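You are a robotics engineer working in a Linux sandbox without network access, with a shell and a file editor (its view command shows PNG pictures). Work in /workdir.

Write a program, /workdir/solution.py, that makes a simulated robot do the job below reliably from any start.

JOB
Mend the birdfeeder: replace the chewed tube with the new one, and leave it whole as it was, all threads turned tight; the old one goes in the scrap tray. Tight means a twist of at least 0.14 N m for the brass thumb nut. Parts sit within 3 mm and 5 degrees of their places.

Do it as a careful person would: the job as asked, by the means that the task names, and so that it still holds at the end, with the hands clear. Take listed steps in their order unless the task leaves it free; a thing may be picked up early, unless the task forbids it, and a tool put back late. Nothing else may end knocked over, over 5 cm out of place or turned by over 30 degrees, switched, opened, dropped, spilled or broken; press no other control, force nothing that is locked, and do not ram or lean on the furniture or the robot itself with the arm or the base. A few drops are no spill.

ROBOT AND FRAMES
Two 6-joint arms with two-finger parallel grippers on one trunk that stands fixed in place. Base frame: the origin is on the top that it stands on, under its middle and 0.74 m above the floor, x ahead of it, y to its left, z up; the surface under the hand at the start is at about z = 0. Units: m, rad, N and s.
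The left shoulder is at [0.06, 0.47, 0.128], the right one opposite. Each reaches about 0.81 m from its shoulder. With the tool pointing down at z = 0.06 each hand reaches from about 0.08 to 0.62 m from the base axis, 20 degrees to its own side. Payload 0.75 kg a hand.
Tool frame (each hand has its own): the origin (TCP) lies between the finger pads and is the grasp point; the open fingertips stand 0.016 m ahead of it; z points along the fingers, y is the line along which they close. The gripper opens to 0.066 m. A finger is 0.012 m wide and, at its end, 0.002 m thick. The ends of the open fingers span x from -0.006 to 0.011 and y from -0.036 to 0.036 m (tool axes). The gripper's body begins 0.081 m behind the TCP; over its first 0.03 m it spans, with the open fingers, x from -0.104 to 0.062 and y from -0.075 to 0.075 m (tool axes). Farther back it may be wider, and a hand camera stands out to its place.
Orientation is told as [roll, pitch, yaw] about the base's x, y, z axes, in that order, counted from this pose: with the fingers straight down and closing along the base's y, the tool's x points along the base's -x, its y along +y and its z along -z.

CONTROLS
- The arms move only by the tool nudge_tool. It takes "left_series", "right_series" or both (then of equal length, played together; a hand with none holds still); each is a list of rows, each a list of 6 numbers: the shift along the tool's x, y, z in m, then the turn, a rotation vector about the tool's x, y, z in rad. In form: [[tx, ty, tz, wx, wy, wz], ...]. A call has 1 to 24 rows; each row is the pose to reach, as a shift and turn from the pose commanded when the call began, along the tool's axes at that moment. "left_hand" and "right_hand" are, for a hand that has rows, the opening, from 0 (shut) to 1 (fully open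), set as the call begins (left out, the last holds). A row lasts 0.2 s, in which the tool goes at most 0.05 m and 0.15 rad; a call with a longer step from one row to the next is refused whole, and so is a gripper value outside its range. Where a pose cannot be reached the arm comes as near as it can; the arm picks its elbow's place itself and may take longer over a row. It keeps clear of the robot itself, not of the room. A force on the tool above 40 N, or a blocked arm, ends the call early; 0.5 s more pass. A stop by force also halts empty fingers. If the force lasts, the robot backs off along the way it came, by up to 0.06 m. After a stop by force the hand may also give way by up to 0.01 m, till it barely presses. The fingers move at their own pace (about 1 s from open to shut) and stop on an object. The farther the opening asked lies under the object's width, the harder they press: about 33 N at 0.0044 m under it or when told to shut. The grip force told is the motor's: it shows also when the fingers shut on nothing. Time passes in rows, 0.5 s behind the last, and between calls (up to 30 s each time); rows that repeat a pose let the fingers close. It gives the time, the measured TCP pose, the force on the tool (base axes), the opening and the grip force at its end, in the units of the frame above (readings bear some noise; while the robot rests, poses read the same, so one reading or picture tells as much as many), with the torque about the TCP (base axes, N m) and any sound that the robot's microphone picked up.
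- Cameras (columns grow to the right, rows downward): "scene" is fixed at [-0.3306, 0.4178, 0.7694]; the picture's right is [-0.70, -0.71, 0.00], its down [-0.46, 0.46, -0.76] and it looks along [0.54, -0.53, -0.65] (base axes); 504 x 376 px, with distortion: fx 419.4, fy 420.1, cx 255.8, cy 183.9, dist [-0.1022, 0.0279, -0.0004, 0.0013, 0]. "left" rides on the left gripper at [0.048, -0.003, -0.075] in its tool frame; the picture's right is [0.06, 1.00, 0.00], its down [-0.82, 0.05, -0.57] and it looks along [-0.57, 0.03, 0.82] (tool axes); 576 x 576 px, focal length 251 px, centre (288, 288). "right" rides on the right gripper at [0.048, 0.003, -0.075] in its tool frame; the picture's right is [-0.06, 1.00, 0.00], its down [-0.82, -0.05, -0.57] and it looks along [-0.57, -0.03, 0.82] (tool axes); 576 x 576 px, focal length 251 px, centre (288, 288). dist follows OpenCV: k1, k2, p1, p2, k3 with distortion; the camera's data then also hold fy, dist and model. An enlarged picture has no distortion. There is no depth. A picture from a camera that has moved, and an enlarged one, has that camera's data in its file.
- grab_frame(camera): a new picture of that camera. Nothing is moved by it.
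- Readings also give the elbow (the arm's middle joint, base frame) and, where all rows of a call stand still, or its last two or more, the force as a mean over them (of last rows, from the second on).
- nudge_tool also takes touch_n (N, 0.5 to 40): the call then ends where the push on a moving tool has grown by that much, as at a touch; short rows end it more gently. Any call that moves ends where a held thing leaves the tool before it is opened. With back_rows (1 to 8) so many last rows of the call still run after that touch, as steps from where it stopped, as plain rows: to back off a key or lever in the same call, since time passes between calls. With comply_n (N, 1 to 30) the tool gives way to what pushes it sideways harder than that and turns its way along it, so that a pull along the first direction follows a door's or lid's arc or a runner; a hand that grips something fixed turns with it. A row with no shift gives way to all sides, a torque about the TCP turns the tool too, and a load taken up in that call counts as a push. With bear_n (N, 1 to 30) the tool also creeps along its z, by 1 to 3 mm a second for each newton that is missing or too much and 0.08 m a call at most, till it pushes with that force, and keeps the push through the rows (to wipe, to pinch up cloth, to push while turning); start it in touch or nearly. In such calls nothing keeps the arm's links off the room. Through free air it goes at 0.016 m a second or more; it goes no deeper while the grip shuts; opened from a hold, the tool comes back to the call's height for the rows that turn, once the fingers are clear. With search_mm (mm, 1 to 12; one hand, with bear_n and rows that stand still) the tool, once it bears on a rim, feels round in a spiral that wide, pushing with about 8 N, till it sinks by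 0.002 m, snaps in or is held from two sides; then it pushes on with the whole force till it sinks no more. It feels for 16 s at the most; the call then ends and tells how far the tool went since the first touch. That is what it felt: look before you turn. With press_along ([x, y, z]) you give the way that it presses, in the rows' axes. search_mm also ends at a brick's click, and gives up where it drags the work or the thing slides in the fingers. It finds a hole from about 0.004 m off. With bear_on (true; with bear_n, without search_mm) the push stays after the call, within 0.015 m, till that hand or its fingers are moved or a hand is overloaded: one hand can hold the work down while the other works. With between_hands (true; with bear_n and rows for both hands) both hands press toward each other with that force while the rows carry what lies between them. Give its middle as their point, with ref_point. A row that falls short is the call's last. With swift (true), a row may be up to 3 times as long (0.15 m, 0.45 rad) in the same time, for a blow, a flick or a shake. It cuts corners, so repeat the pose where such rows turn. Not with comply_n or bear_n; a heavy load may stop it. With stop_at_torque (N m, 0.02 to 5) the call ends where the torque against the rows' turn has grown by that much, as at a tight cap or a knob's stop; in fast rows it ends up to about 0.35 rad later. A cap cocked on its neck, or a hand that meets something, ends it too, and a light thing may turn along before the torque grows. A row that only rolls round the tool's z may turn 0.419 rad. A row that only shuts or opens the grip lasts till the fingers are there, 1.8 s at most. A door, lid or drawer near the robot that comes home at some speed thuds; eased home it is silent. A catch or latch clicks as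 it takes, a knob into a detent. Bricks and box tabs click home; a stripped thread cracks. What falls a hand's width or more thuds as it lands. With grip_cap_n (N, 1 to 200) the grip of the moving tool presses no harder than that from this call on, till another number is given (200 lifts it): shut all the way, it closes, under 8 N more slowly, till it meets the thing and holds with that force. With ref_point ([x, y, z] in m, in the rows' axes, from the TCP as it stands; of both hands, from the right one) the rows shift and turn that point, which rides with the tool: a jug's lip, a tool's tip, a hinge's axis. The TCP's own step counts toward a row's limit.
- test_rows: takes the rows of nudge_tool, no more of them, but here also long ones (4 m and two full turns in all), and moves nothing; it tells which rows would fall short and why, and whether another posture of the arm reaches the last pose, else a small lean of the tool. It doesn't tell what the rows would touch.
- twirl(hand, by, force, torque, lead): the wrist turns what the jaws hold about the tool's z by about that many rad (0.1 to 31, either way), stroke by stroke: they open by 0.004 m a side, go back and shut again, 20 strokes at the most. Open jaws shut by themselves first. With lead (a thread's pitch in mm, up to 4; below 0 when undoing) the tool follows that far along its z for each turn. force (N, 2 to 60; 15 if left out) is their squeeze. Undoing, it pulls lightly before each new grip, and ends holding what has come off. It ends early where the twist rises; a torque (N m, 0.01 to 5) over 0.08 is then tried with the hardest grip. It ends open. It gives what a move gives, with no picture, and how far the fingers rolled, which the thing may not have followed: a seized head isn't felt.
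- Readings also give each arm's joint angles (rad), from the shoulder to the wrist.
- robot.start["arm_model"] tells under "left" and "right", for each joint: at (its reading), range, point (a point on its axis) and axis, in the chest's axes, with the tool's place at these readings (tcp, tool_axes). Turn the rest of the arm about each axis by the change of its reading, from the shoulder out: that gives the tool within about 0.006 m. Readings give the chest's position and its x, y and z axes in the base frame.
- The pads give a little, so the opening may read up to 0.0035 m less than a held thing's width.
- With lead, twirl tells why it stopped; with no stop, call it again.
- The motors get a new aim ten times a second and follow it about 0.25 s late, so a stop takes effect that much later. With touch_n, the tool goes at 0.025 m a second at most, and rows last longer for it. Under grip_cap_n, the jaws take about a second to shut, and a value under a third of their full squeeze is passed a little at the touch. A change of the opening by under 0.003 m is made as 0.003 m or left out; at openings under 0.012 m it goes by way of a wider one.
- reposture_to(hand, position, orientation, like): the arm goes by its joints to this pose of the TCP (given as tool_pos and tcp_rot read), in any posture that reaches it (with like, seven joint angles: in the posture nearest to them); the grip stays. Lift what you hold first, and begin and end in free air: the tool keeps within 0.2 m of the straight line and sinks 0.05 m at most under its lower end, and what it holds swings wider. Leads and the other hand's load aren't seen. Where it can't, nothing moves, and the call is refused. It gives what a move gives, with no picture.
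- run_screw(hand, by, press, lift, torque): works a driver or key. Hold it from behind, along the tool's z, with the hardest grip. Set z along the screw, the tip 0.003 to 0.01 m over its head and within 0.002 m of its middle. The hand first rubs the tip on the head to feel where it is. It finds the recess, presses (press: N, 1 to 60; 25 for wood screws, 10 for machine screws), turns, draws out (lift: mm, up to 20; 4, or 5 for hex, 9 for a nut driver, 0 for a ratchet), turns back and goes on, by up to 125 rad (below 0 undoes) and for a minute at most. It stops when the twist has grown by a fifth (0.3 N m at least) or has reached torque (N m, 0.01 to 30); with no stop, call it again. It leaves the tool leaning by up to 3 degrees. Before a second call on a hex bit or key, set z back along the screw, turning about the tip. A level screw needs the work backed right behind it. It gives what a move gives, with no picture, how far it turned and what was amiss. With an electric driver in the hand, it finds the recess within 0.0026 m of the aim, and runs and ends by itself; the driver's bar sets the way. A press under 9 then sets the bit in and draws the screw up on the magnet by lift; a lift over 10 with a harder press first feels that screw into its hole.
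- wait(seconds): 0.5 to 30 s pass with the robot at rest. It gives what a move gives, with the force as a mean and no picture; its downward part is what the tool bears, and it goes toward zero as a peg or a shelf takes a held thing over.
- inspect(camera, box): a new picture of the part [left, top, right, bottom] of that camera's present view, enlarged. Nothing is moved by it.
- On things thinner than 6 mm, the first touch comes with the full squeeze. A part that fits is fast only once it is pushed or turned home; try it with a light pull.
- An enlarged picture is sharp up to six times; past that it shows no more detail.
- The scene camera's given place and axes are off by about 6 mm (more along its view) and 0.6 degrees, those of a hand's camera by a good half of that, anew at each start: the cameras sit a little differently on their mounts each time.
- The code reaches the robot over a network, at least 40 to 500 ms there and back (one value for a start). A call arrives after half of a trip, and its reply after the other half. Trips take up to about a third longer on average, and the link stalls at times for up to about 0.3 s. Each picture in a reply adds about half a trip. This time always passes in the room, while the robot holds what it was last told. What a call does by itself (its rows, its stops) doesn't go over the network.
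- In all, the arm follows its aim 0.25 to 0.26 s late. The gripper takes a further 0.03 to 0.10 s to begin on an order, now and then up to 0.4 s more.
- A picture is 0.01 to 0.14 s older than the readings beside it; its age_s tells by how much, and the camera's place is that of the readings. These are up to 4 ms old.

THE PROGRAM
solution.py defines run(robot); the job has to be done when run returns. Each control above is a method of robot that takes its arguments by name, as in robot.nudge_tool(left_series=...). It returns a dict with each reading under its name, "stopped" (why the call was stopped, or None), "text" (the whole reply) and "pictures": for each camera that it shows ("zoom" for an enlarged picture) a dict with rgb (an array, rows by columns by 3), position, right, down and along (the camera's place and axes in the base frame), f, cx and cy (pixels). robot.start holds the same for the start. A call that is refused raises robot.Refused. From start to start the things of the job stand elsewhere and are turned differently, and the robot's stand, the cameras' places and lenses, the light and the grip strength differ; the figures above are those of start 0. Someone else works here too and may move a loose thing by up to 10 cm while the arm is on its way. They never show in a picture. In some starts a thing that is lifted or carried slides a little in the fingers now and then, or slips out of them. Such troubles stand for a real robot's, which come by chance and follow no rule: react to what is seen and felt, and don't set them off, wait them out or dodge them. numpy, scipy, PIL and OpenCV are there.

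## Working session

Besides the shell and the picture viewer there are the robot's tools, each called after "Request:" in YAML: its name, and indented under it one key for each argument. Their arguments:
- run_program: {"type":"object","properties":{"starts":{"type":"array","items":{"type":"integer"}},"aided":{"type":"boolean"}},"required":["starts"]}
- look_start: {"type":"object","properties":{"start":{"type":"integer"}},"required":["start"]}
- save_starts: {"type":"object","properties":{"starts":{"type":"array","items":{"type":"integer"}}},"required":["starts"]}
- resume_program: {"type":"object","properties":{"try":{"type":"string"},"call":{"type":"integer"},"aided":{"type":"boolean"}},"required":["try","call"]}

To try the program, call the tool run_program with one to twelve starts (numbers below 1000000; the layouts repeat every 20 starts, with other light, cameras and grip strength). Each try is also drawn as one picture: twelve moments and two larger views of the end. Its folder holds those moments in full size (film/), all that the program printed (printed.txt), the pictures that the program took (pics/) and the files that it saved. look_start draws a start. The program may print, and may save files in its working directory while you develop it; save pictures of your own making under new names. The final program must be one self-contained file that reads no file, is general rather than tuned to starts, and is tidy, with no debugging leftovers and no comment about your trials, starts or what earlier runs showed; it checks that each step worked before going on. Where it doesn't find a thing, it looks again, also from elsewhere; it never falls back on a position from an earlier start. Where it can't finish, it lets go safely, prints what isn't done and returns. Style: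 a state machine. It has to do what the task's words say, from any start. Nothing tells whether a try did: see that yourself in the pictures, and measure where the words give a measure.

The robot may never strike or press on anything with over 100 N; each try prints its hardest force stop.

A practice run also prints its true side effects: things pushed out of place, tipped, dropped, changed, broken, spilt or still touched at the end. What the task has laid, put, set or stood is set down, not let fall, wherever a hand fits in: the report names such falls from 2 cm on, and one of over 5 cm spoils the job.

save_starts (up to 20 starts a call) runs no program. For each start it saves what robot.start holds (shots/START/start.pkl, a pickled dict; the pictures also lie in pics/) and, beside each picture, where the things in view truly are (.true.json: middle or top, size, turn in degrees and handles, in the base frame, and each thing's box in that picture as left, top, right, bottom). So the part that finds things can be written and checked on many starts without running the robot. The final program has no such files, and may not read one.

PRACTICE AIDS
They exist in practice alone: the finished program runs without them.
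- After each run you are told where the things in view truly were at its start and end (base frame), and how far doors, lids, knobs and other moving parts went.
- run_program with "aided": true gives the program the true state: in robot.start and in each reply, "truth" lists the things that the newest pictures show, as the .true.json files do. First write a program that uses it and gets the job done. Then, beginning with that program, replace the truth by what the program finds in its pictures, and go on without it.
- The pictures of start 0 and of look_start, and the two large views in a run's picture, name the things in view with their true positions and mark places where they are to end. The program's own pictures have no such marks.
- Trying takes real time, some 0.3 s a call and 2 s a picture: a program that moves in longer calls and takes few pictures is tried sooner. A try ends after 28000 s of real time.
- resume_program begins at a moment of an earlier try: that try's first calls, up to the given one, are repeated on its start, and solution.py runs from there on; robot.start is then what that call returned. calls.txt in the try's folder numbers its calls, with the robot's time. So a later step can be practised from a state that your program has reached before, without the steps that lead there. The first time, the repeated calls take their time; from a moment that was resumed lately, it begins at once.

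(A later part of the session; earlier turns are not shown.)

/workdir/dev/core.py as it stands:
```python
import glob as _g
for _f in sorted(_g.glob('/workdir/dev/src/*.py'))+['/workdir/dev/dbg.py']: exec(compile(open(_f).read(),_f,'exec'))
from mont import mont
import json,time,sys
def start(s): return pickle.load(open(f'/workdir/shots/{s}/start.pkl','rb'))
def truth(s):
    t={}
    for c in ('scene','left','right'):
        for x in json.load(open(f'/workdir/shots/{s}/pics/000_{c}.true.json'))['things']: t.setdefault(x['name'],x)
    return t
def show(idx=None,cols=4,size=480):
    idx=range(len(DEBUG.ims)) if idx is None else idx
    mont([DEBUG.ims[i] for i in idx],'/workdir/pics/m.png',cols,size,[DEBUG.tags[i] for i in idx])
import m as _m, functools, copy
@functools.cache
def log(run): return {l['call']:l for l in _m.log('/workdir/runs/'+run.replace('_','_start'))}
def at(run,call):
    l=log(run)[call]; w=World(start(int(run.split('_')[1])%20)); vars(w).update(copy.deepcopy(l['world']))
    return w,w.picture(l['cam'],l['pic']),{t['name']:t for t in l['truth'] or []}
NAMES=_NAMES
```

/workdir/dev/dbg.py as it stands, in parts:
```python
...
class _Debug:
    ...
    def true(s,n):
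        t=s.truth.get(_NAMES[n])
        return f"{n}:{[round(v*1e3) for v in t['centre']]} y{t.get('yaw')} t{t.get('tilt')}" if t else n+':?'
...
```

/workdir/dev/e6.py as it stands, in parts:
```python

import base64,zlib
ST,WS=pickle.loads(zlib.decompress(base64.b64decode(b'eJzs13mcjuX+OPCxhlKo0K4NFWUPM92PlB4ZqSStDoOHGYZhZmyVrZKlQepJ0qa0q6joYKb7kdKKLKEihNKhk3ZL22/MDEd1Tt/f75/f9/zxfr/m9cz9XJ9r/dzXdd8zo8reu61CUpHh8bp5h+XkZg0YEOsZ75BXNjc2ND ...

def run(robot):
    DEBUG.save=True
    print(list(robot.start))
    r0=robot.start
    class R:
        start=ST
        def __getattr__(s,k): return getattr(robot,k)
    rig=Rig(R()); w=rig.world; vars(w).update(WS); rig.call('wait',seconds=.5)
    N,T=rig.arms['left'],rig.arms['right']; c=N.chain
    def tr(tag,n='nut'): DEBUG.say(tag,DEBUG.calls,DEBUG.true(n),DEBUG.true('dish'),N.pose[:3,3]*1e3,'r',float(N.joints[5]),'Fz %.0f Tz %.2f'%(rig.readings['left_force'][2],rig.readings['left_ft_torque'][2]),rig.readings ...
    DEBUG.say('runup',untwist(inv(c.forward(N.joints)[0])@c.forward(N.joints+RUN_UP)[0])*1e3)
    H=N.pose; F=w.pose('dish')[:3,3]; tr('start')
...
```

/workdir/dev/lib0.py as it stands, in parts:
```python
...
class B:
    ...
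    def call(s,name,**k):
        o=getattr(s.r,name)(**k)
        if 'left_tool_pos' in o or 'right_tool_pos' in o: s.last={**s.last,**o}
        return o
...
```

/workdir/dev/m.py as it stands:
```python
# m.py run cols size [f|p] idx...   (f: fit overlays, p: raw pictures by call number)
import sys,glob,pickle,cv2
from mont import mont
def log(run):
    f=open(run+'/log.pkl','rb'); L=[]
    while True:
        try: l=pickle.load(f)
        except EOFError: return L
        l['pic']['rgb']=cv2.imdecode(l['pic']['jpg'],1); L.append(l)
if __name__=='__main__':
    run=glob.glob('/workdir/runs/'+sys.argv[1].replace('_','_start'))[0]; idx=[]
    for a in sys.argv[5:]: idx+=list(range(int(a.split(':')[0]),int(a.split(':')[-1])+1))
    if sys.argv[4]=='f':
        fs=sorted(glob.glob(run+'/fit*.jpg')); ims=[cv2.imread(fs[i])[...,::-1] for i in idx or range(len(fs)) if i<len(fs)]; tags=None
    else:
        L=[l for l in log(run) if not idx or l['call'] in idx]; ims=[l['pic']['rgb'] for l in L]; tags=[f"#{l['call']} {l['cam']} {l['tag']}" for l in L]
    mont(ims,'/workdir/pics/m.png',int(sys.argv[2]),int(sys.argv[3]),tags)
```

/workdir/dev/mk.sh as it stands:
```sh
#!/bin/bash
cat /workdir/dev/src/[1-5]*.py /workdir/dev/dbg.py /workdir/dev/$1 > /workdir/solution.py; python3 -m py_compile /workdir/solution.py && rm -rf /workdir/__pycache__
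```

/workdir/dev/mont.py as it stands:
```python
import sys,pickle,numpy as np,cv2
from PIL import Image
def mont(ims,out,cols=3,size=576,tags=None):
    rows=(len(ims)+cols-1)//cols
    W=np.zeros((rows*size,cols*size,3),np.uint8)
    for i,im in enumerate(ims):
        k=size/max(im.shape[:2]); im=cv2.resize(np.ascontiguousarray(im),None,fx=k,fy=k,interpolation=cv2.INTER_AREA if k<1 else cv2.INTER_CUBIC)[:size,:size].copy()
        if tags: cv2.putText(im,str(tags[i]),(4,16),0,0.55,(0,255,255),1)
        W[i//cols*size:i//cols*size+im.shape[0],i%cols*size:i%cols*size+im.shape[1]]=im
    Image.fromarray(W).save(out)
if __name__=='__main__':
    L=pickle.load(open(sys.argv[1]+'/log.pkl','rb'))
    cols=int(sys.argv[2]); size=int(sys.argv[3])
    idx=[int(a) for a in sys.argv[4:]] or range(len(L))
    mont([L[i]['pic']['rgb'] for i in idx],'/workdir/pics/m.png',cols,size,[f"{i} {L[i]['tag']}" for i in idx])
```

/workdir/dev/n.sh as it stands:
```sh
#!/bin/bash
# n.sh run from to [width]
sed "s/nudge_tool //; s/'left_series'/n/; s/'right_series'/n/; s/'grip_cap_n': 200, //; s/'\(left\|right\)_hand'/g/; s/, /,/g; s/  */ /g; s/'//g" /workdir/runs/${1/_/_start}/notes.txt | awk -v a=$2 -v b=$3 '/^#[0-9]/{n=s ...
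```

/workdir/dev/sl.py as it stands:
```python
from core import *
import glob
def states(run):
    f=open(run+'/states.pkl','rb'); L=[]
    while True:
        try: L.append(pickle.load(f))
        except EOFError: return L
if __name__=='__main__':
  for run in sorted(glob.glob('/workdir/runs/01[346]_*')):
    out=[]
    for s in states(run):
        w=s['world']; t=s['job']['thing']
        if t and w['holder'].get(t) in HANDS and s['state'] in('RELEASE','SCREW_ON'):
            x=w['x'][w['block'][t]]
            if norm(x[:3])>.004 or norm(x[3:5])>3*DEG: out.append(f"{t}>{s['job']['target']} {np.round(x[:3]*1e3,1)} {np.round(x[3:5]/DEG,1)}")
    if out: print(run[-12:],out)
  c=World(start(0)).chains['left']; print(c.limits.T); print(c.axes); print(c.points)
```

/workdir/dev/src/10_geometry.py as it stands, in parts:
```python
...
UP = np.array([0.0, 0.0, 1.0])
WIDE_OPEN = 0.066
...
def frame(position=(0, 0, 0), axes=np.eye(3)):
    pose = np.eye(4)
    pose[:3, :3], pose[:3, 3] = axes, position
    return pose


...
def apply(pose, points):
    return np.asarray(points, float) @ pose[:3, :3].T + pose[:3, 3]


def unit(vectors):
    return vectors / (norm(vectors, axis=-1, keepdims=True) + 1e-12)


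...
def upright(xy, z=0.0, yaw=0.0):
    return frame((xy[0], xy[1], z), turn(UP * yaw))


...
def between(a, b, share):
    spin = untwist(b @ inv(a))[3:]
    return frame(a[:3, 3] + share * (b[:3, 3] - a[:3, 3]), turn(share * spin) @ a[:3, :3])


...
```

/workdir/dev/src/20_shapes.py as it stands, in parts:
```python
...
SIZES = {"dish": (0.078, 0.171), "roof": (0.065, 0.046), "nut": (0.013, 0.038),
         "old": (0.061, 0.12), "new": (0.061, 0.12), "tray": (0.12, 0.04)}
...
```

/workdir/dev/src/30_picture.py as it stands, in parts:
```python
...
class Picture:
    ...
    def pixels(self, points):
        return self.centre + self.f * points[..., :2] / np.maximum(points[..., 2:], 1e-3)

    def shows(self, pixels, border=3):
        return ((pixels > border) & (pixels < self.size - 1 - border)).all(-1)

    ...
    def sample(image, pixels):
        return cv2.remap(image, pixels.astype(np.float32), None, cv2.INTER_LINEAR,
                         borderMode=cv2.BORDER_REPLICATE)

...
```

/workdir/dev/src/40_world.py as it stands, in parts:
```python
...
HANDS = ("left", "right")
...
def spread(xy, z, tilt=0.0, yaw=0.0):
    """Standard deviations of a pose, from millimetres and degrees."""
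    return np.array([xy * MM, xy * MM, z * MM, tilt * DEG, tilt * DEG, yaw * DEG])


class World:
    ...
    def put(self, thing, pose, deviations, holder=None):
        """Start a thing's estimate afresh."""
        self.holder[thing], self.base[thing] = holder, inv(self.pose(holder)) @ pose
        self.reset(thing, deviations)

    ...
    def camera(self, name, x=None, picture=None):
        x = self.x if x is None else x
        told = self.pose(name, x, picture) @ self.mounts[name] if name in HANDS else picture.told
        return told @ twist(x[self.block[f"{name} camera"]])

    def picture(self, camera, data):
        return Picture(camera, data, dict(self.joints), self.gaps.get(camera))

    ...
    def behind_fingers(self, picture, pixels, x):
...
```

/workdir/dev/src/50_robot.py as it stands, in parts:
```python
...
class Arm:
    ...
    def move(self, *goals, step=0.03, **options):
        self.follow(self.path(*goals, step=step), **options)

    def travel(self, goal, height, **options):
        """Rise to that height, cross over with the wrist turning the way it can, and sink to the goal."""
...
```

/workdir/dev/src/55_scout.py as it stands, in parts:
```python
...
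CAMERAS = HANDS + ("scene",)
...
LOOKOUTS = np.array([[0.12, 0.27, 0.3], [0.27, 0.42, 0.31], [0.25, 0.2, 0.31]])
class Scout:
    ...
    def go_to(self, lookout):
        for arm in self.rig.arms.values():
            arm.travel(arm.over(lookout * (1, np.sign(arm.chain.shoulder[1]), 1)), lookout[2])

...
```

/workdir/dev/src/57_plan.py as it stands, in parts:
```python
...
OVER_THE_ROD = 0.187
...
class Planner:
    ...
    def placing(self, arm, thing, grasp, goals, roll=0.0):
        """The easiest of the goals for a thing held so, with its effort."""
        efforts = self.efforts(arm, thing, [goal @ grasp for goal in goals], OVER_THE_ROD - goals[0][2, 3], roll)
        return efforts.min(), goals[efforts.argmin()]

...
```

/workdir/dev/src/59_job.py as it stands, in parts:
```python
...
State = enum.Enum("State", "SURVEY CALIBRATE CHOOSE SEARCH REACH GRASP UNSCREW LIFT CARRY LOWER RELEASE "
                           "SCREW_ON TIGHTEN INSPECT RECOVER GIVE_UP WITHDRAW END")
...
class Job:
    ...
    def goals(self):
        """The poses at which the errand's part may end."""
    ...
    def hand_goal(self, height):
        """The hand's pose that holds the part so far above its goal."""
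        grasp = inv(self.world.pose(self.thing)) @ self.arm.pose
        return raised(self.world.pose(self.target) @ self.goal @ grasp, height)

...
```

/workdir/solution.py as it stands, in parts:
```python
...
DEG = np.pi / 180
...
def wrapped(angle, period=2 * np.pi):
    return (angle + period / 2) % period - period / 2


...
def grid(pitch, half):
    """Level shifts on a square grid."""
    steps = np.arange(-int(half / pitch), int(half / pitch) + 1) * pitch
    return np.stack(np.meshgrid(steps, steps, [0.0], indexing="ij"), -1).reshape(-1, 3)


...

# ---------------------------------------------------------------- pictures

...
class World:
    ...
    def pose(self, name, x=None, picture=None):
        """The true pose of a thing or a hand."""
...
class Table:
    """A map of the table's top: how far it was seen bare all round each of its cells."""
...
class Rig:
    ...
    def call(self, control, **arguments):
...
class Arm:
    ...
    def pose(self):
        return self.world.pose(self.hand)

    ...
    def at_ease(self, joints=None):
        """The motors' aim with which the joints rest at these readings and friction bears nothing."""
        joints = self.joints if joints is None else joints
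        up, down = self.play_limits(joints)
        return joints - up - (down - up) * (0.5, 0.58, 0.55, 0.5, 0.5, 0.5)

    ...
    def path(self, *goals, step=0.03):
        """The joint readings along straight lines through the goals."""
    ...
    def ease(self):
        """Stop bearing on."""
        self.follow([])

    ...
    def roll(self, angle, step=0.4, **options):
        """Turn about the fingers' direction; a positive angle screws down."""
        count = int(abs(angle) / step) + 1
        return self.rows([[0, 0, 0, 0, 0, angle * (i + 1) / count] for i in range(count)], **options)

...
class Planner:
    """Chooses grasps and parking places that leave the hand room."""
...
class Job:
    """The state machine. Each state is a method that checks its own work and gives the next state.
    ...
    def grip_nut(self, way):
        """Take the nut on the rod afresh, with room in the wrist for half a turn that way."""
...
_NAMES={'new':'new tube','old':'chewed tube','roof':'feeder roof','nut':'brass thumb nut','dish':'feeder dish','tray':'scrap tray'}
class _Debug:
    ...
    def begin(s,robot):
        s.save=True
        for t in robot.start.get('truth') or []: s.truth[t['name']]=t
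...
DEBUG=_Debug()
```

```bash
cd /workdir/dev; cat > res.py <<'EOF'
# res.py 016_23 STATE nth script : build solution.py for a resume at that state
import sys,base64,zlib,subprocess
from core import *
from sl import states
run,state,nth,script=sys.argv[1:5]
s=[s for s in states('/workdir/runs/'+run.replace('_','_start')) if s['state']==state][int(nth)]
n=int(run.split('_')[1])
import os
st=start(n if os.path.exists(f'/workdir/shots/{n}') else n%20); st.pop('text',None)
for p in st['pictures'].values(): p['rgb']=np.zeros_like(p['rgb'])
blob=base64.b64encode(zlib.compress(pickle.dumps((st,s))))
open('_res.py','w').write(f'''
import base64,zlib
_ST,_S=pickle.loads(zlib.decompress(base64.b64decode({blob!r})))
def resumed(robot):
    DEBUG.begin(robot)
    class R:
        start=_ST
        def __getattr__(s,k): return getattr(robot,k)
    job=Job(R()); vars(job.world).update(_S['world']); job.rig.call('wait',seconds=.5)
    for a in job.rig.arms.values(): a.aim=a.at_ease()
    for k,v in _S['job'].items(): setattr(job,k,job.rig.arms[v] if k in('arm','fitter','scrapper') else v)
    t=Table.__new__(Table); t.cells=grid(t.PITCH,.8); t.room=_S['room'].astype(float); job.planner=Planner(job.world,t)
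    return job
'''+open(script).read())
subprocess.run(['./mk.sh','_res.py']); print('resume at call',s['call'])
EOF
cat > e9.py <<'EOF'
def run(robot):
    job=resumed(robot); a=job.arm; R=job.rig.readings; h=a.hand
    def y(n): return DEBUG.truth[_NAMES[n]]['yaw']
    def tr(tag): print(f"{tag} nut-dish {wrapped(y('nut')-y('dish')-240,360):.0f} dish {y('dish'):.0f} roof {y('roof'):.0f} roll {a.rolled/DEG:.0f} z {a.pose[2,3]*1e3:.1f} gap {a.gap*1e3:.1f} Fz {R[h+'_force'][2]:.0f} Tz {R[h+'_ft_torque'][2]:.2f}",(R['stopped'] or '')[:20])
    tr('start')
    for press,step,n in ((.004,.06,8),(.004,.15,4),(.004,.4,2),(.002,.4,2)):
        job.grip_nut(1); job.press(press); tr(f'press {press}')
        for i in range(n): a.roll(step,.41); tr(f' +{step}')
        a.ease(); tr('ease')
    job.grip_nut(-1); job.press(.004); tr('undo')
    for i in range(12): a.roll(-.06); tr(' -')
    a.ease(); job.grip_nut(1); job.press(.004); tr('again')
    for i in range(10): a.roll(.1); tr(' +')
    a.ease(); job.grip_nut(0)
    r=job.rig.call('twirl',hand=h,by=3,torque=.25,lead=1,force=40); tr('twirl'); print([l for l in r['text'].split('\n') if not l.startswith(('left','right','chest'))])
EOF
ls /workdir/shots | tr '\n' ' '; python3 res.py 016_12 TIGHTEN 0 e9.py
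```

```text
0 1 10 11 12 13 14 15 16 17 18 19 2 3 4 5 6 7 8 9 resume at call 342
```

Request:
resume_program:
  try: "016_start12"
  call: 342
  aided: true

```text
start 12: the program ran to its end; ended at 640 s after 91 calls; force stops 0; side effects: none; picture: runs/017_start12/film.png
truly, at the start (base frame, m): new tube middle [0.153, 0.238, 0.06], turned -163.0 degrees; feeder roof middle [0.15, 0.03, 0.142], turned -90.0 degrees; brass thumb nut middle [0.15, 0.03, 0.184], turned -90.0 degrees; chewed tube middle [0.15, 0.03, 0.066], turned -90.0 degrees; scrap top [0.15, -0.24, 0.004], turned -90.0 degrees; feeder leaflet middle [0.409, -0.088, 0.133], turned -79.0 degrees; feeder dish middle [0.15, 0.03, 0.086], turned -90.0 degrees; scrap tray middle [0.15, -0.24, 0.02], turned -90.0 degrees; bird seed carton middle [0.53, 0.4, 0.095], turned -78.0 degrees
truly, at the end (base frame, m): new tube middle [0.154, 0.029, 0.066], turned 2.0 degrees; feeder roof middle [0.154, 0.029, 0.142], turned -21.0 degrees; brass thumb nut middle [0.155, 0.029, 0.184], turned -125.0 degrees; chewed tube middle [0.15, -0.234, 0.064], turned -90.0 degrees; scrap top [0.15, -0.24, 0.004], turned -90.0 degrees; feeder dish middle [0.155, 0.029, 0.086], turned 2.0 degrees; scrap tray middle [0.15, -0.24, 0.02], turned -90.0 degrees; feeder leaflet middle [0.409, -0.088, 0.133], turned -79.0 degrees
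02 
 +0.4 nut-dish -7 dish -103 roof -126 roll -133 z 185.0 gap 24.4 Fz -0 Tz 0.23 
 +0.4 nut-dish -6 dish -120 roof -142 roll -110 z 184.6 gap 24.4 Fz 6 Tz 0.30 
ease nut-dish -6 dish -120 roof -142 roll -110 z 184.6 gap 24.4 Fz -0 Tz 0.05 
press 0.002 nut-dish -6 dish -120 roof -142 roll -154 z 186.0 gap 24.8 Fz 10 Tz -0.03 
 +0.4 nut-dish -7 dish -140 roof -163 roll -133 z 186.0 gap 24.8 Fz 2 Tz 0.24 
 +0.4 nut-dish -7 dish -162 roof 176 roll -110 z 185.9 gap 25.1 Fz 7 Tz 0.31 
ease nut-dish -7 dish -162 roof 176 roll -110 z 185.9 gap 25.1 Fz 0 Tz -0.07 
undo nut-dish -7 dish -162 roof 175 roll 27 z 186.9 gap 25.1 Fz 10 Tz 0.04 
 - nut-dish -7 dish -162 roof 175 roll 24 z 186.8 gap 25.1 Fz 8 Tz -0.18 
 - nut-dish -7 dish -162 roof 175 roll 20 z 186.7 gap 24.8 Fz 4 Tz -0.13 
 - nut-dish -7 dish -162 roof 176 roll 17 z 186.7 gap 24.8 Fz 1 Tz -0.17 
 - nut-dish -6 dish -162 roof 176 roll 14 z 186.6 gap 24.4 Fz 2 Tz -0.20 
 - nut-dish -7 dish -160 roof 177 roll 10 z 186.5 gap 24.4 Fz 8 Tz -0.25 
 - nut-dish -7 dish -158 roof 179 roll 7 z 186.5 gap 24.4 Fz 0 Tz -0.26 
 - nut-dish -6 dish -156 roof -178 roll 4 z 186.4 gap 24.4 Fz 8 Tz -0.40 
 - nut-dish -6 dish -152 roof -175 roll 0 z 186.3 gap 24.4 Fz 1 Tz -0.19 
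 - nut-dish -6 dish -149 roof -172 roll -3 z 186.3 gap 24.4 Fz 0 Tz -0.25 
 - nut-dish -7 dish -145 roof -168 roll -7 z 186.0 gap 24.4 Fz 0 Tz -0.21 
 - nut-dish -6 dish -142 roof -165 roll -10 z 185.9 gap 24.4 Fz -1 Tz -0.21 
 - nut-dish -6 dish -139 roof -162 roll -13 z 185.9 gap 24.4 Fz -0 Tz -0.16 
again nut-dish -7 dish -138 roof -161 roll -153 z 187.6 gap 24.4 Fz 11 Tz 0.01 
 + nut-dish -6 dish -142 roof -164 roll -149 z 187.4 gap 24.4 Fz 10 Tz 0.45 
 + nut-dish -6 dish -148 roof -170 roll -143 z 187.4 gap 24.4 Fz 6 Tz 0.39 
 + nut-dish -7 dish -152 roof -175 roll -138 z 187.3 gap 24.4 Fz 10 Tz 0.40 
 + nut-dish -6 dish -159 roof 179 roll -131 z 187.3 gap 24.4 Fz 4 Tz 0.32 
 + nut-dish -6 dish -164 roof 174 roll -126 z 187.3 gap 24.4 Fz 4 Tz 0.33 
 + nut-dish -7 dish -169 roof 168 roll -120 z 187.2 gap 24.4 Fz 5 Tz 0.31 
 + nut-dish -6 dish -175 roof 163 roll -114 z 187.3 gap 24.4 Fz 4 Tz 0.35 
 + nut-dish -7 dish -180 roof 157 roll -109 z 187.1 gap 24.4 Fz 11 Tz 0.43 
 + nut-dish -7 dish 175 roof 152 roll -103 z 187.2 gap 24.4 Fz 5 Tz 0.35 
 + nut-dish -7 dish 169 roof 146 roll -97 z 187.2 gap 24.4 Fz 1 Tz 0.28 
twirl nut-dish -7 dish 2 roof -21 roll 108 z 189.4 gap 38.6 Fz -3 Tz 0.00 
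['time_s: 639.8', 'fingers rolled: 3.002', 'strokes: 2']
```

```bash
head -20 /workdir/runs/017_start12/printed.txt; cd /workdir/dev; for r in 016_12 016_17 016_31 016_39; do echo $r; ./n.sh $r 40 62 150 | grep -v 'inspect\|match\|miss' | grep -A7 -m1 risen | sed 's/ left / /; s/ right / /; s/p \[[^ ]* [^ ]* /z/; s/F \[[^,]*,[^,]*,/F/;s/T \[[^,]*,[^,]*,/T/' | cut -c1-100; done
```

```text
start nut-dish 14 dish -91 roof -114 roll -135 z 188.6 gap 24.1 Fz -0 Tz -0.13 
press 0.004 nut-dish 14 dish -91 roof -114 roll -153 z 188.4 gap 25.1 Fz 13 Tz -0.02 
 +0.06 nut-dish 11 dish -91 roof -114 roll -150 z 188.4 gap 25.1 Fz 14 Tz 0.17 
 +0.06 nut-dish 8 dish -91 roof -114 roll -147 z 188.4 gap 25.1 Fz 9 Tz 0.18 
 +0.06 nut-dish 5 dish -91 roof -114 roll -144 z 188.4 gap 25.1 Fz 8 Tz 0.26 
 +0.06 nut-dish 3 dish -91 roof -114 roll -141 z 188.3 gap 25.1 Fz 9 Tz 0.28 
 +0.06 nut-dish 3 dish -91 roof -114 roll -137 z 188.1 gap 25.1 Fz 9 Tz 0.20 
 +0.06 nut-dish 3 dish -91 roof -114 roll -134 z 187.8 gap 25.1 Fz 7 Tz 0.17 
 +0.06 nut-dish 3 dish -91 roof -114 roll -130 z 187.8 gap 24.8 Fz 6 Tz 0.02 
 +0.06 nut-dish 3 dish -91 roof -114 roll -127 z 187.6 gap 24.4 Fz 1 Tz 0.19 
ease nut-dish 3 dish -91 roof -114 roll -127 z 187.6 gap 24.4 Fz 1 Tz -0.08 
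press 0.004 nut-dish 3 dish -91 roof -114 roll -153 z 187.7 gap 24.4 Fz 12 Tz 0.08 
 +0.15 nut-dish -3 dish -91 roof -114 roll -147 z 187.6 gap 24.4 Fz 11 Tz 0.44 
 +0.15 nut-dish -7 dish -94 roof -117 roll -138 z 187.4 gap 24.8 Fz 11 Tz 0.43 
 +0.15 nut-dish -6 dish -98 roof -121 roll -129 z 187.4 gap 25.1 Fz 10 Tz 0.36 
 +0.15 nut-dish -7 dish -98 roof -121 roll -120 z 187.3 gap 24.4 Fz 6 Tz 0.08 
ease nut-dish -7 dish -98 roof -121 roll -121 z 187.4 gap 24.4 Fz -0 Tz -0.02 
press 0.004 nut-dish -7 dish -98 roof -121 roll -155 z 185.5 gap 24.8 Fz 9 Tz 0.02 
 +0.4 nut-dish -7 dish -103 roof -126 roll -133 z 185.0 gap 24.4 Fz -0 Tz 0.23 
 +0.4 nut-dish -6 dish -120 roof -142 roll -110 z 184.6 gap 24.4 Fz 6 Tz 0.30 
016_12
 risen -0.093 nut:[150,30,184] y-90.0 t0 dish:[150,30,86] y-90.0 t0
#52 t101.1 {n: 3} z187.7] roll -0.449 F17.8] T-0.03] gap 24.4 33.100 
#53 t103.0 {n: 6} z187.6] roll 0.039 F14.2] T-0.07] gap 24.4 32.900 
#54 t105.0 {n: 7} z187.5] roll 2.675 F14.3] T-0.03] gap 24.4 33.200 
#55 t105.8 {n: 1} z187.5] roll 2.675 F-2.7] T0.07] gap 24.4 33.300 
#56 t107.0 {g: 0.606,n: 2} z187.6] roll 2.675 F0.7] T0.0] gap 40.3 0.000 
#57 t109.3 {n: 8} z188. ] roll -0.457 F-2.2] T0.04] gap 40.3 0.000 
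#60 t111.9 {g: 0.0,n: 2} z188.4] roll -0.471 F0.4] T-0.01] gap 24.4 33.300 
016_17
 risen -0.084 nut:[150,30,184] y-90.0 t0 dish:[150,30,86] y-90.0 t0
#52 t114.9 {n: 3} z187.6] roll -0.471 F19.5] T-0.05] gap 24.2 33.200 
#53 t116.9 {n: 6} z187.3] roll 0.027 F19.4] T-0.07] gap 24.2 33.200 
#54 t119.1 {n: 7} z187.5] roll 2.659 F15.9] T-0.05] gap 24.2 32.600 
#55 t120.2 {n: 1} z187.5] roll 2.667 F-6.0] T0.01] gap 24.2 33.500 
#56 t121.7 {g: 0.606,n: 2} z187.7] roll 2.667 F-0.3] T0.0] gap 40.3 0.100 
#57 t124.2 {n: 8} z187.9] roll -0.465 F0.0] T0.01] gap 40.3 0.300 
#60 t128.9 {n: 11} z187.5] roll -0.467 F2.0] T0.02] gap 40.3 0.100 
016_31
 risen -0.066 nut:[150,30,184] y-90.0 t0 dish:[150,30,86] y-90.0 t0
#53 t128.3 {n: 3} z185.6] roll -0.515 F19.2] T-0.04] gap 24.4 33.200 
#54 t130.5 {n: 6} z185.5] roll -0.020 F18.2] T-0.05] gap 24.4 33.300 
#55 t133.0 {n: 7} z185.6] roll 2.625 F14.0] T-0.04] gap 24.4 33.100 
#56 t134.2 {n: 1} z185.7] roll 2.624 F0.2] T0.02] gap 24.4 33.200 
#57 t135.8 {g: 0.606,n: 2} z185.6] roll 2.623 F2.3] T0.01] gap 40.3 0.000 
#58 t138.6 {n: 8} z186. ] roll -0.462 F-0.8] T0.01] gap 40.3 0.100 
#61 t144.0 {n: 11} z188.4] roll -0.515 F-2.1] T-0.01] gap 40.3 0.000 
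016_39
 risen -0.005 nut:[150,-30,184] y90.0 t0 dish:[150,-30,86] y90.0 t0
#51 t108.7 {n: 3} z186.5] roll 2.702 F19.9] T0.06] gap 24.5 32.900 
#52 t110.7 {n: 6} z185.9] roll 2.215 F16.6] T-0.09] gap 24.1 33.300 
#53 t112.8 {n: 7} z186.1] roll -0.423 F14.7] T-0.04] gap 24.1 32.600 
#54 t113.8 {n: 1} z186. ] roll -0.423 F-0.6] T0.03] gap 24.1 33.700 
#55 t115.2 {g: 0.606,n: 2} z186. ] roll -0.420 F1.5] T0.03] gap 40.5 0.100 
#56 t117.8 {n: 8} z186.1] roll 2.666 F-0.1] T0.0] gap 40.5 0.000 
#59 t122.4 {n: 11} z188.8] roll 2.702 F0.5] T-0.01] gap 40.5 0.100 
```

```bash
cd /workdir/dev; for r in 13 14 31 39 43; do echo -n "$r: "; grep -E 'risen|above|== INSPECT' /workdir/runs/016_start$r/notes.txt | sed -E 's/^ *(risen|above|==).*dish:\[([0-9-]+), ([0-9-]+).*y([-0-9]+).*/\1\2,\3/; s/risen//; s/above/^/' | tr '\n' ' '; echo; done
cat > col2.py <<'EOF'
from core import *
rows={}
for run in ['014_1','014_2','014_4','014_5','014_7','016_12','016_15','016_31','016_39','016_59','016_43','016_23']:
    L=log(run)
    for call,l in L.items():
        if l['tag'].split()[0] not in('SURVEY','SEARCH','REACH','RELEASE','CALIBRATE'): continue
        w,p,T=at(run,call)
        last=L[max(L)]['world']; n=w.block['tremor'].start; w.x[:n]=last['x'][:n]
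        C=inv(w.camera(p.camera,picture=p))
        for k,z in(('new',.035),('old',.035),('nut',-.01),('roof',0),('table',0)):
            c=[.27,.3,0] if k=='table' else T.get(NAMES[k],{}).get('centre')
            if c is None: continue
            if k=='old' and T.get(NAMES['roof'],{'centre':[0,0,0]})['centre'][2]>.1: continue
            q=apply(C,np.array(c)+UP*z); px=p.pixels(q)
            if q[2]<.05 or not p.shows(px) or w.behind_fingers(p,px[None],w.x)[0]: continue
            r,g,b=np.log(p.sample(p.rgb,px[None,None])[0,0]+6)
            rows.setdefault(k,[]).append((r-g,g-b,g))
    log.cache_clear()
for k,v in rows.items(): print(k,len(v)); print(np.round(np.percentile(v,[3,10,25,50,75,90,97],axis=0).T,2))
EOF
python3 col2.py
```

```text
13: 150,30 150,30 150,30 150,29 150,29 150,29 150,29 150,29 150,29 150,29 ^151,30 ^151,31 ^153,29 ^153,28 ^154,26 ^155,26 ^155,27 ^155,26 ^155,26 ==156,26 
14: 150,30 150,30 150,30 150,30 150,29 150,29 150,29 150,29 150,29 150,29 ^150,29 ^150,29 ^151,28 ^152,27 ^152,27 ^152,27 ^153,25 ^154,25 ^154,23 ==154,23 
31: 150,30 150,29 150,30 150,30 150,30 149,28 150,28 150,28 150,28 150,28 ^150,27 ^150,27 ^150,26 ^151,25 ^151,25 ^151,25 ^151,24 ^151,24 ^151,24 ==151,23 
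39: 150,-30 150,-30 150,-31 150,-32 150,-31 151,-30 151,-30 151,-30 152,-28 ^153,-27 ^153,-28 ^153,-28 ^154,-28 ^154,-27 ^154,-25 ^154,-26 ^154,-25 ^154,-25 ==154,-25 
43: 150,31 150,30 150,30 149,29 150,30 150,30 150,30 150,30 150,31 151,30 ^150,32 ^150,32 ^151,29 ^151,31 ^151,32 ^151,32 ^152,30 ^153,28 ^154,28 ==154,27 
new 368
[[-0.22 -0.06 -0.02 -0.    0.04  0.16  0.66]
 [ 0.02  0.04  0.06  0.1   0.12  0.27  0.51]
 [ 3.99  4.44  4.99  5.19  5.32  5.39  5.47]]
table 339
[[-0.01  0.08  0.11  0.14  0.17  0.51  0.56]
 [ 0.06  0.15  0.2   0.25  0.29  0.41  0.46]
 [ 4.51  4.67  4.78  4.91  5.04  5.15  5.29]]
nut 420
[[0.1  0.27 0.31 0.36 0.41 0.48 0.56]
 [0.17 0.55 1.03 1.16 1.3  1.47 1.6 ]
 [3.92 4.17 4.34 4.52 4.68 4.91 5.15]]
roof 481
[[0.28 0.45 0.64 0.91 0.99 1.08 1.15]
 [0.3  0.45 0.56 0.76 0.93 1.12 1.23]
 [3.24 3.4  3.55 3.84 4.15 4.4  4.62]]
old 73
[[-0.33 -0.17  0.19  0.23  0.25  0.27  0.34]
 [ 0.28  0.31  0.6   0.7   0.76  0.78  0.8 ]
 [ 4.01  4.17  4.62  4.79  4.91  4.99  5.15]]
```

```bash
cd /workdir/dev; cat > e10.py <<'EOF'
def run(robot):
    DEBUG.begin(robot); job=Job(robot); w=job.world; rig=job.rig
    rnd=np.random.default_rng(int(abs(robot.start['left_tool_pos'][0])*1e4))
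    def carry():
        a,t=job.arm,job.thing
        _,goal=job.planner.placing(a,t,inv(w.pose(t))@a.pose,job.goals()); job.goal=inv(w.pose(job.target))@goal
        over=job.hand_goal(OVER_THE_ROD-goal[2,3]); s=rnd.uniform(.1,.7); p0=a.pose
        a.move(between(p0,over,s))
        try: a.move(frame(unit(over[:3,3]-p0[:3,3])*.07)@a.pose,gap=WIDE_OPEN,step=.025)
        except Trouble: pass
        rig.call('wait',seconds=4)
        def C(): return np.array(DEBUG.truth[_NAMES[t]]['centre'])
        for k,lo in enumerate((None,LOOKOUTS[0],LOOKOUTS[1])):
            if lo is not None: job.scout.go_to(lo)
            DEBUG.tag=f'WHOLE{k} {t}'
            cams=CAMERAS if k==2 else HANDS
            for c in cams: rig.picture(c)
            DEBUG.tag=f'ZOOM{k} {t}'
            for c in cams: rig.picture(c,C(),np.hypot(SIZES[t][0],SIZES[t][1]/2)+.02)
        b=min(rig.arms.values(),key=lambda b:norm(b.chain.shoulder-C())); d=(C()-b.chain.shoulder)*(1,1,0)
        try:
            b.travel(b.over(b.chain.shoulder*(1,1,0)+unit(d)*np.clip(norm(d)-.08,.2,.36)+UP*.3),.3)
            DEBUG.tag=f'ZOOM3 {t}'; rig.picture(b.hand,C(),np.hypot(SIZES[t][0],SIZES[t][1]/2)+.02)
        except Trouble as e: print(e)
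        print(f'{s:.2f}',DEBUG.true(t))
        w.put(t,upright(C()),spread(1,1),'tray' if t=='old' else None)
        return State.END if t=='new' or (t=='roof' and C()[2]>.06) else State.CHOOSE
    job.carry=carry; job.undone=lambda:[]
    job.run()
EOF
./mk.sh e10.py
```

```text
(no output)
```

Request:
run_program:
  starts: [0,1,4,6,9,13,18,19]
  aided: true

```text
start 0: the program crashed; ended at 0 s after 0 calls; force stops 0; side effects: none; picture: runs/018_start0/film.png
truly, at the start (base frame, m): new tube middle [0.173, 0.26, 0.06], turned -116.0 degrees; feeder roof middle [0.15, 0.03, 0.142], turned -90.0 degrees; brass thumb nut middle [0.15, 0.03, 0.184], turned -90.0 degrees; chewed tube middle [0.15, 0.03, 0.066], turned -90.0 degrees; scrap top [0.15, -0.24, 0.004], turned -90.0 degrees; bird seed carton middle [0.53, 0.4, 0.095], turned -78.0 degrees; feeder dish middle [0.15, 0.03, 0.086], turned -90.0 degrees; feeder leaflet middle [0.462, -0.042, 0.133], turned -73.0 degrees; scrap tray middle [0.15, -0.24, 0.02], turned -90.0 degrees
truly, at the end (base frame, m): new tube middle [0.173, 0.26, 0.06], turned -116.0 degrees; feeder roof middle [0.15, 0.03, 0.142], turned -90.0 degrees; brass thumb nut middle [0.15, 0.03, 0.184], turned -90.0 degrees; chewed tube middle [0.15, 0.03, 0.066], turned -90.0 degrees; scrap top [0.15, -0.24, 0.004], turned -90.0 degrees; bird seed carton middle [0.53, 0.4, 0.095], turned -78.0 degrees; feeder dish middle [0.15, 0.03, 0.086], turned -90.0 degrees; feeder leaflet middle [0.462, -0.042, 0.133], turned -73.0 degrees; scrap tray middle [0.15, -0.24, 0.02], turned -90.0 degrees
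Traceback (most recent call last):
  File "solution.py", line 1464, in run
    job.run()
    ~~~~~~~^^
  File "solution.py", line 1053, in run
    DEBUG.state(self, state)
    ~~~~~~~~~~~^^^^^^^^^^^^^
  File "solution.py", line 1406, in state
    pickle.dump(dict(call=s.calls,state=state.name,world={k:v for k,v in vars(w).items() if k!='chains'},room=job.planner and job.planner.table.room.astype(np.float16),
    ~~~~~~~~~~~^^^^^^^^^^^^^^^^^^^^^^^^^^^^^^^^^^^^^^^^^^^^^^^^^^^^^^^^^^^^^^^^^^^^^^^^^^^^^^^^^^^^^^^^^^^^^^^^^^^^^^^^^^^^^^^^^^^^^^^^^^^^^^^^^^^^^^^^^^^^^^^^^^^^^^^^^
AttributeError: Can't get local object 'run.<locals>.carry'

start 1: the program crashed; ended at 0 s after 0 calls; force stops 0; side effects: none; picture: runs/018_start1/film.png
truly, at the start (base frame, m): new tube middle [0.239, 0.269, 0.06], turned 43.0 degrees; feeder roof middle [0.15, 0.08, 0.142], turned -90.0 degrees; brass thumb nut middle [0.15, 0.08, 0.184], turned -90.0 degrees; chewed tube middle [0.15, 0.08, 0.066], turned -90.0 degrees; scrap top [0.15, -0.19, 0.004], turned -90.0 degrees; feeder leaflet middle [0.441, 0.068, 0.133], turned -94.0 degrees; bird seed carton middle [0.53, 0.45, 0.095], turned -78.0 degrees; feeder dish middle [0.15, 0.08, 0.086], turned -90.0 degrees; scrap tray middle [0.15, -0.19, 0.02], turned -90.0 degrees
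truly, at the end (base frame, m): new tube middle [0.239, 0.269, 0.06], turned 43.0 degrees; feeder roof middle [0.15, 0.08, 0.142], turned -90.0 degrees; brass thumb nut middle [0.15, 0.08, 0.184], turned -90.0 degrees; chewed tube middle [0.15, 0.08, 0.066], turned -90.0 degrees; scrap top [0.15, -0.19, 0.004], turned -90.0 degrees; feeder leaflet middle [0.441, 0.068, 0.133], turned -94.0 degrees; bird seed carton middle [0.53, 0.45, 0.095], turned -78.0 degrees; feeder dish middle [0.15, 0.08, 0.086], turned -90.0 degrees; scrap tray middle [0.15, -0.19, 0.02], turned -90.0 degrees
Traceback (most recent call last):
  File "solution.py", line 1464, in run
    job.run()
    ~~~~~~~^^
  File "solution.py", line 1053, in run
    DEBUG.state(self, state)
    ~~~~~~~~~~~^^^^^^^^^^^^^
  File "solution.py", line 1406, in state
    pickle.dump(dict(call=s.calls,state=state.name,world={k:v for k,v in vars(w).items() if k!='chains'},room=job.planner and job.planner.table.room.astype(np.float16),
    ~~~~~~~~~~~^^^^^^^^^^^^^^^^^^^^^^^^^^^^^^^^^^^^^^^^^^^^^^^^^^^^^^^^^^^^^^^^^^^^^^^^^^^^^^^^^^^^^^^^^^^^^^^^^^^^^^^^^^^^^^^^^^^^^^^^^^^^^^^^^^^^^^^^^^^^^^^^^^^^^^^^^
AttributeError: Can't get local object 'run.<locals>.carry'

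start 4: the program crashed; ended at 0 s after 0 calls; force stops 0; side effects: none; picture: runs/018_start4/film.png
truly, at the start (base frame, m): new tube middle [0.107, -0.271, 0.06], turned 69.0 degrees; feeder roof middle [0.15, -0.03, 0.142], turned 90.0 degrees; brass thumb nut middle [0.15, -0.03, 0.184], turned 90.0 degrees; chewed tube middle [0.15, -0.03, 0.066], turned 90.0 degrees; scrap top [0.15, 0.24, 0.004], turned 90.0 degrees; feeder dish middle [0.15, -0.03, 0.086], turned 90.0 degrees; scrap tray middle [0.15, 0.24, 0.02], turned 90.0 degrees
truly, at the end (base frame, m): new tube middle [0.107, -0.271, 0.06], turned 69.0 degrees; feeder roof middle [0.15, -0.03, 0.142], turned 90.0 degrees; brass thumb nut middle [0.15, -0.03, 0.184], turned 90.0 degrees; chewed tube middle [0.15, -0.03, 0.066], turned 90.0 degrees; scrap top [0.15, 0.24, 0.004], turned 90.0 degrees; feeder dish middle [0.15, -0.03, 0.086], turned 90.0 degrees; scrap tray middle [0.15, 0.24, 0.02], turned 90.0 degrees
Traceback (most recent call last):
  File "solution.py", line 1464, in run
    job.run()
    ~~~~~~~^^
  File "solution.py", line 1053, in run
    DEBUG.state(self, state)
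    ~~~~~~~~~~~^^^^^^^^^^^^^
  File "solution.py", line 1406, in state
    pickle.dump(dict(call=s.calls,state=state.name,world={k:v for k,v in vars(w).items() if k!='chains'},room=job.planner and job.planner.table.room.astype(np.float16),
    ~~~~~~~~~~~^^^^^^^^^^^^^^^^^^^^^^^^^^^^^^^^^^^^^^^^^^^^^^^^^^^^^^^^^^^^^^^^^^^^^^^^^^^^^^^^^^^^^^^^^^^^^^^^^^^^^^^^^^^^^^^^^^^^^^^^^^^^^^^^^^^^^^^^^^^^^^^^^^^^^^^^^
AttributeError: Can't get local object 'run.<locals>.carry'

start 6: the program crashed; ended at 0 s after 0 calls; force stops 0; side effects: none; picture: runs/018_start6/film.png
truly, at the start (base frame, m): new tube middle [0.209, 0.198, 0.06], turned -42.0 degrees; feeder roof middle [0.15, 0.03, 0.142], turned -90.0 degrees; brass thumb nut middle [0.15, 0.03, 0.184], turned -90.0 degrees; chewed tube middle [0.15, 0.03, 0.066], turned -90.0 degrees; scrap top [0.15, -0.24, 0.004], turned -90.0 degrees; feeder leaflet middle [0.45, -0.056, 0.133], turned -74.0 degrees; feeder dish middle [0.15, 0.03, 0.086], turned -90.0 degrees; scrap tray middle [0.15, -0.24, 0.02], turned -90.0 degrees; bird seed carton middle [0.53, 0.4, 0.095], turned -78.0 degrees
truly, at the end (base frame, m): new tube middle [0.209, 0.198, 0.06], turned -42.0 degrees; feeder roof middle [0.15, 0.03, 0.142], turned -90.0 degrees; brass thumb nut middle [0.15, 0.03, 0.184], turned -90.0 degrees; chewed tube middle [0.15, 0.03, 0.066], turned -90.0 degrees; scrap top [0.15, -0.24, 0.004], turned -90.0 degrees; feeder leaflet middle [0.45, -0.056, 0.133], turned -74.0 degrees; feeder dish middle [0.15, 0.03, 0.086], turned -90.0 degrees; scrap tray middle [0.15, -0.24, 0.02], turned -90.0 degrees; bird seed carton middle [0.53, 0.4, 0.095], turned -78.0 degrees
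Traceback (most recent call last):
  File "solution.py", line 1464, in run
    job.run()
    ~~~~~~~^^
  File "solution.py", line 1053, in run
    DEBUG.state(self, state)
    ~~~~~~~~~~~^^^^^^^^^^^^^
  File "solution.py", line 1406, in state
    pickle.dump(dict(call=s.calls,state=state.name,world={k:v for k,v in vars(w).items() if k!='chains'},room=job.planner and job.planner.table.room.astype(np.float16),
    ~~~~~~~~~~~^^^^^^^^^^^^^^^^^^^^^^^^^^^^^^^^^^^^^^^^^^^^^^^^^^^^^^^^^^^^^^^^^^^^^^^^^^^^^^^^^^^^^^^^^^^^^^^^^^^^^^^^^^^^^^^^^^^^^^^^^^^^^^^^^^^^^^^^^^^^^^^^^^^^^^^^^
AttributeError: Can't get local object 'run.<locals>.carry'

start 9: the program crashed; ended at 0 s after 0 calls; force stops 0; side effects: none; picture: runs/018_start9/film.png
truly, at the start (base frame, m): new tube middle [0.08, 0.189, 0.06], turned 158.0 degrees; feeder roof middle [0.15, 0.03, 0.142], turned -90.0 degrees; brass thumb nut middle [0.15, 0.03, 0.184], turned -90.0 degrees; chewed tube middle [0.15, 0.03, 0.066], turned -90.0 degrees; scrap top [0.15, -0.24, 0.004], turned -90.0 degrees; feeder leaflet middle [0.429, 0.028, 0.133], turned -94.0 degrees; feeder dish middle [0.15, 0.03, 0.086], turned -90.0 degrees; scrap tray middle [0.15, -0.24, 0.02], turned -90.0 degrees; bird seed carton middle [0.53, 0.4, 0.095], turned -78.0 degrees
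truly, at the end (base frame, m): new tube middle [0.08, 0.189, 0.06], turned 158.0 degrees; feeder roof middle [0.15, 0.03, 0.142], turned -90.0 degrees; brass thumb nut middle [0.15, 0.03, 0.184], turned -90.0 degrees; chewed tube middle [0.15, 0.03, 0.066], turned -90.0 degrees; scrap top [0.15, -0.24, 0.004], turned -90.0 degrees; feeder leaflet middle [0.429, 0.028, 0.133], turned -94.0 degrees; feeder dish middle [0.15, 0.03, 0.086], turned -90.0 degrees; scrap tray middle [0.15, -0.24, 0.02], turned -90.0 degrees; bird seed carton middle [0.53, 0.4, 0.095], turned -78.0 degrees
Traceback (most recent call last):
  File "solution.py", line 1464, in run
    job.run()
    ~~~~~~~^^
  File "solution.py", line 1053, in run
    DEBUG.state(self, state)
    ~~~~~~~~~~~^^^^^^^^^^^^^
  File "solution.py", line 1406, in state
    pickle.dump(dict(call=s.calls,state=state.name,world={k:v for k,v in vars(w).items() if k!='chains'},room=job.planner and job.planner.table.room.astype(np.float16),
    ~~~~~~~~~~~^^^^^^^^^^^^^^^^^^^^^^^^^^^^^^^^^^^^^^^^^^^^^^^^^^^^^^^^^^^^^^^^^^^^^^^^^^^^^^^^^^^^^^^^^^^^^^^^^^^^^^^^^^^^^^^^^^^^^^^^^^^^^^^^^^^^^^^^^^^^^^^^^^^^^^^^^
AttributeError: Can't get local object 'run.<locals>.carry'

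start 13: the program crashed; ended at 0 s after 0 calls; force stops 0; side effects: none; picture: runs/018_start13/film.png
truly, at the start (base frame, m): new tube middle [0.16, 0.242, 0.06], turned -53.0 degrees; feeder roof middle [0.15, 0.03, 0.142], turned -90.0 degrees; brass thumb nut middle [0.15, 0.03, 0.184], turned -90.0 degrees; chewed tube middle [0.15, 0.03, 0.066], turned -90.0 degrees; scrap top [0.15, -0.24, 0.004], turned -90.0 degrees; feeder leaflet middle [0.423, -0.095, 0.133], turned -102.0 degrees; feeder dish middle [0.15, 0.03, 0.086], turned -90.0 degrees; scrap tray middle [0.15, -0.24, 0.02], turned -90.0 degrees
truly, at the end (base frame, m): new tube middle [0.16, 0.242, 0.06], turned -53.0 degrees; feeder roof middle [0.15, 0.03, 0.142], turned -90.0 degrees; brass thumb nut middle [0.15, 0.03, 0.184], turned -90.0 degrees; chewed tube middle [0.15, 0.03, 0.066], turned -90.0 degrees; scrap top [0.15, -0.24, 0.004], turned -90.0 degrees; feeder leaflet middle [0.423, -0.095, 0.133], turned -102.0 degrees; feeder dish middle [0.15, 0.03, 0.086], turned -90.0 degrees; scrap tray middle [0.15, -0.24, 0.02], turned -90.0 degrees
Traceback (most recent call last):
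  File "solution.py", line 1464, in run
    job.run()
    ~~~~~~~^^
  File "solution.py", line 1053, in run
    DEBUG.state(self, state)
    ~~~~~~~~~~~^^^^^^^^^^^^^
  File "solution.py", line 1406, in state
    pickle.dump(dict(call=s.calls,state=state.name,world={k:v for k,v in vars(w).items() if k!='chains'},room=job.planner and job.planner.table.room.astype(np.float16),
    ~~~~~~~~~~~^^^^^^^^^^^^^^^^^^^^^^^^^^^^^^^^^^^^^^^^^^^^^^^^^^^^^^^^^^^^^^^^^^^^^^^^^^^^^^^^^^^^^^^^^^^^^^^^^^^^^^^^^^^^^^^^^^^^^^^^^^^^^^^^^^^^^^^^^^^^^^^^^^^^^^^^^
AttributeError: Can't get local object 'run.<locals>.carry'

start 18: the program crashed; ended at 0 s after 0 calls; force stops 0; side effects: none; picture: runs/018_start18/film.png
truly, at the start (base frame, m): new tube middle [0.064, 0.228, 0.06], turned 61.0 degrees; feeder roof middle [0.15, 0.03, 0.142], turned -90.0 degrees; brass thumb nut middle [0.15, 0.03, 0.184], turned -90.0 degrees; chewed tube middle [0.15, 0.03, 0.066], turned -90.0 degrees; scrap top [0.15, -0.24, 0.004], turned -90.0 degrees; feeder leaflet middle [0.388, -0.02, 0.133], turned -99.0 degrees; feeder dish middle [0.15, 0.03, 0.086], turned -90.0 degrees; bird seed carton middle [0.53, 0.4, 0.095], turned -78.0 degrees; scrap tray middle [0.15, -0.24, 0.02], turned -90.0 degrees
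truly, at the end (base frame, m): new tube middle [0.064, 0.228, 0.06], turned 61.0 degrees; feeder roof middle [0.15, 0.03, 0.142], turned -90.0 degrees; brass thumb nut middle [0.15, 0.03, 0.184], turned -90.0 degrees; chewed tube middle [0.15, 0.03, 0.066], turned -90.0 degrees; scrap top [0.15, -0.24, 0.004], turned -90.0 degrees; feeder leaflet middle [0.388, -0.02, 0.133], turned -99.0 degrees; feeder dish middle [0.15, 0.03, 0.086], turned -90.0 degrees; bird seed carton middle [0.53, 0.4, 0.095], turned -78.0 degrees; scrap tray middle [0.15, -0.24, 0.02], turned -90.0 degrees
Traceback (most recent call last):
  File "solution.py", line 1464, in run
    job.run()
    ~~~~~~~^^
  File "solution.py", line 1053, in run
    DEBUG.state(self, state)
    ~~~~~~~~~~~^^^^^^^^^^^^^
  File "solution.py", line 1406, in state
    pickle.dump(dict(call=s.calls,state=state.name,world={k:v for k,v in vars(w).items() if k!='chains'},room=job.planner and job.planner.table.room.astype(np.float16),
    ~~~~~~~~~~~^^^^^^^^^^^^^^^^^^^^^^^^^^^^^^^^^^^^^^^^^^^^^^^^^^^^^^^^^^^^^^^^^^^^^^^^^^^^^^^^^^^^^^^^^^^^^^^^^^^^^^^^^^^^^^^^^^^^^^^^^^^^^^^^^^^^^^^^^^^^^^^^^^^^^^^^^
AttributeError: Can't get local object 'run.<locals>.carry'

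start 19: the program crashed; ended at 0 s after 0 calls; force stops 0; side effects: none; picture: runs/018_start19/film.png
truly, at the start (base frame, m): new tube middle [0.274, -0.235, 0.06], turned 134.0 degrees; feeder roof middle [0.15, -0.03, 0.142], turned 90.0 degrees; brass thumb nut middle [0.15, -0.03, 0.184], turned 90.0 degrees; chewed tube middle [0.15, -0.03, 0.066], turned 90.0 degrees; scrap top [0.15, 0.24, 0.004], turned 90.0 degrees; feeder dish middle [0.15, -0.03, 0.086], turned 90.0 degrees; scrap tray middle [0.15, 0.24, 0.02], turned 90.0 degrees
truly, at the end (base frame, m): new tube middle [0.274, -0.235, 0.06], turned 134.0 degrees; feeder roof middle [0.15, -0.03, 0.142], turned 90.0 degrees; brass thumb nut middle [0.15, -0.03, 0.184], turned 90.0 degrees; chewed tube middle [0.15, -0.03, 0.066], turned 90.0 degrees; scrap top [0.15, 0.24, 0.004], turned 90.0 degrees; feeder dish middle [0.15, -0.03, 0.086], turned 90.0 degrees; scrap tray middle [0.15, 0.24, 0.02], turned 90.0 degrees
Traceback (most recent call last):
  File "solution.py", line 1464, in run
    job.run()
    ~~~~~~~^^
  File "solution.py", line 1053, in run
    DEBUG.state(self, state)
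    ~~~~~~~~~~~^^^^^^^^^^^^^
  File "solution.py", line 1406, in state
    pickle.dump(dict(call=s.calls,state=state.name,world={k:v for k,v in vars(w).items() if k!='chains'},room=job.planner and job.planner.table.room.astype(np.float16),
    ~~~~~~~~~~~^^^^^^^^^^^^^^^^^^^^^^^^^^^^^^^^^^^^^^^^^^^^^^^^^^^^^^^^^^^^^^^^^^^^^^^^^^^^^^^^^^^^^^^^^^^^^^^^^^^^^^^^^^^^^^^^^^^^^^^^^^^^^^^^^^^^^^^^^^^^^^^^^^^^^^^^^
AttributeError: Can't get local object 'run.<locals>.carry'
```

```bash
cd /workdir/dev; sed -i 's/job.carry=carry; job.undone=lambda:\[\]/Job.carry=lambda s:carry(); Job.undone=lambda s:["probe"]/' e10.py; ./mk.sh e10.py
cat > smoke.py <<'EOF'
# runs solution.py against a dummy robot up to its first call
import runpy,pickle,os,tempfile
os.chdir(tempfile.mkdtemp())
class Stop(BaseException): pass
class R:
    start=pickle.load(open('/workdir/shots/0/start.pkl','rb'))
    class Refused(Exception): pass
    def __getattr__(s,k): raise Stop(k)
try: runpy.run_path('/workdir/solution.py')['run'](R())
except Stop as e: print('ok up to',e)
EOF
python3 smoke.py
```

```text
ok up to nudge_tool
```

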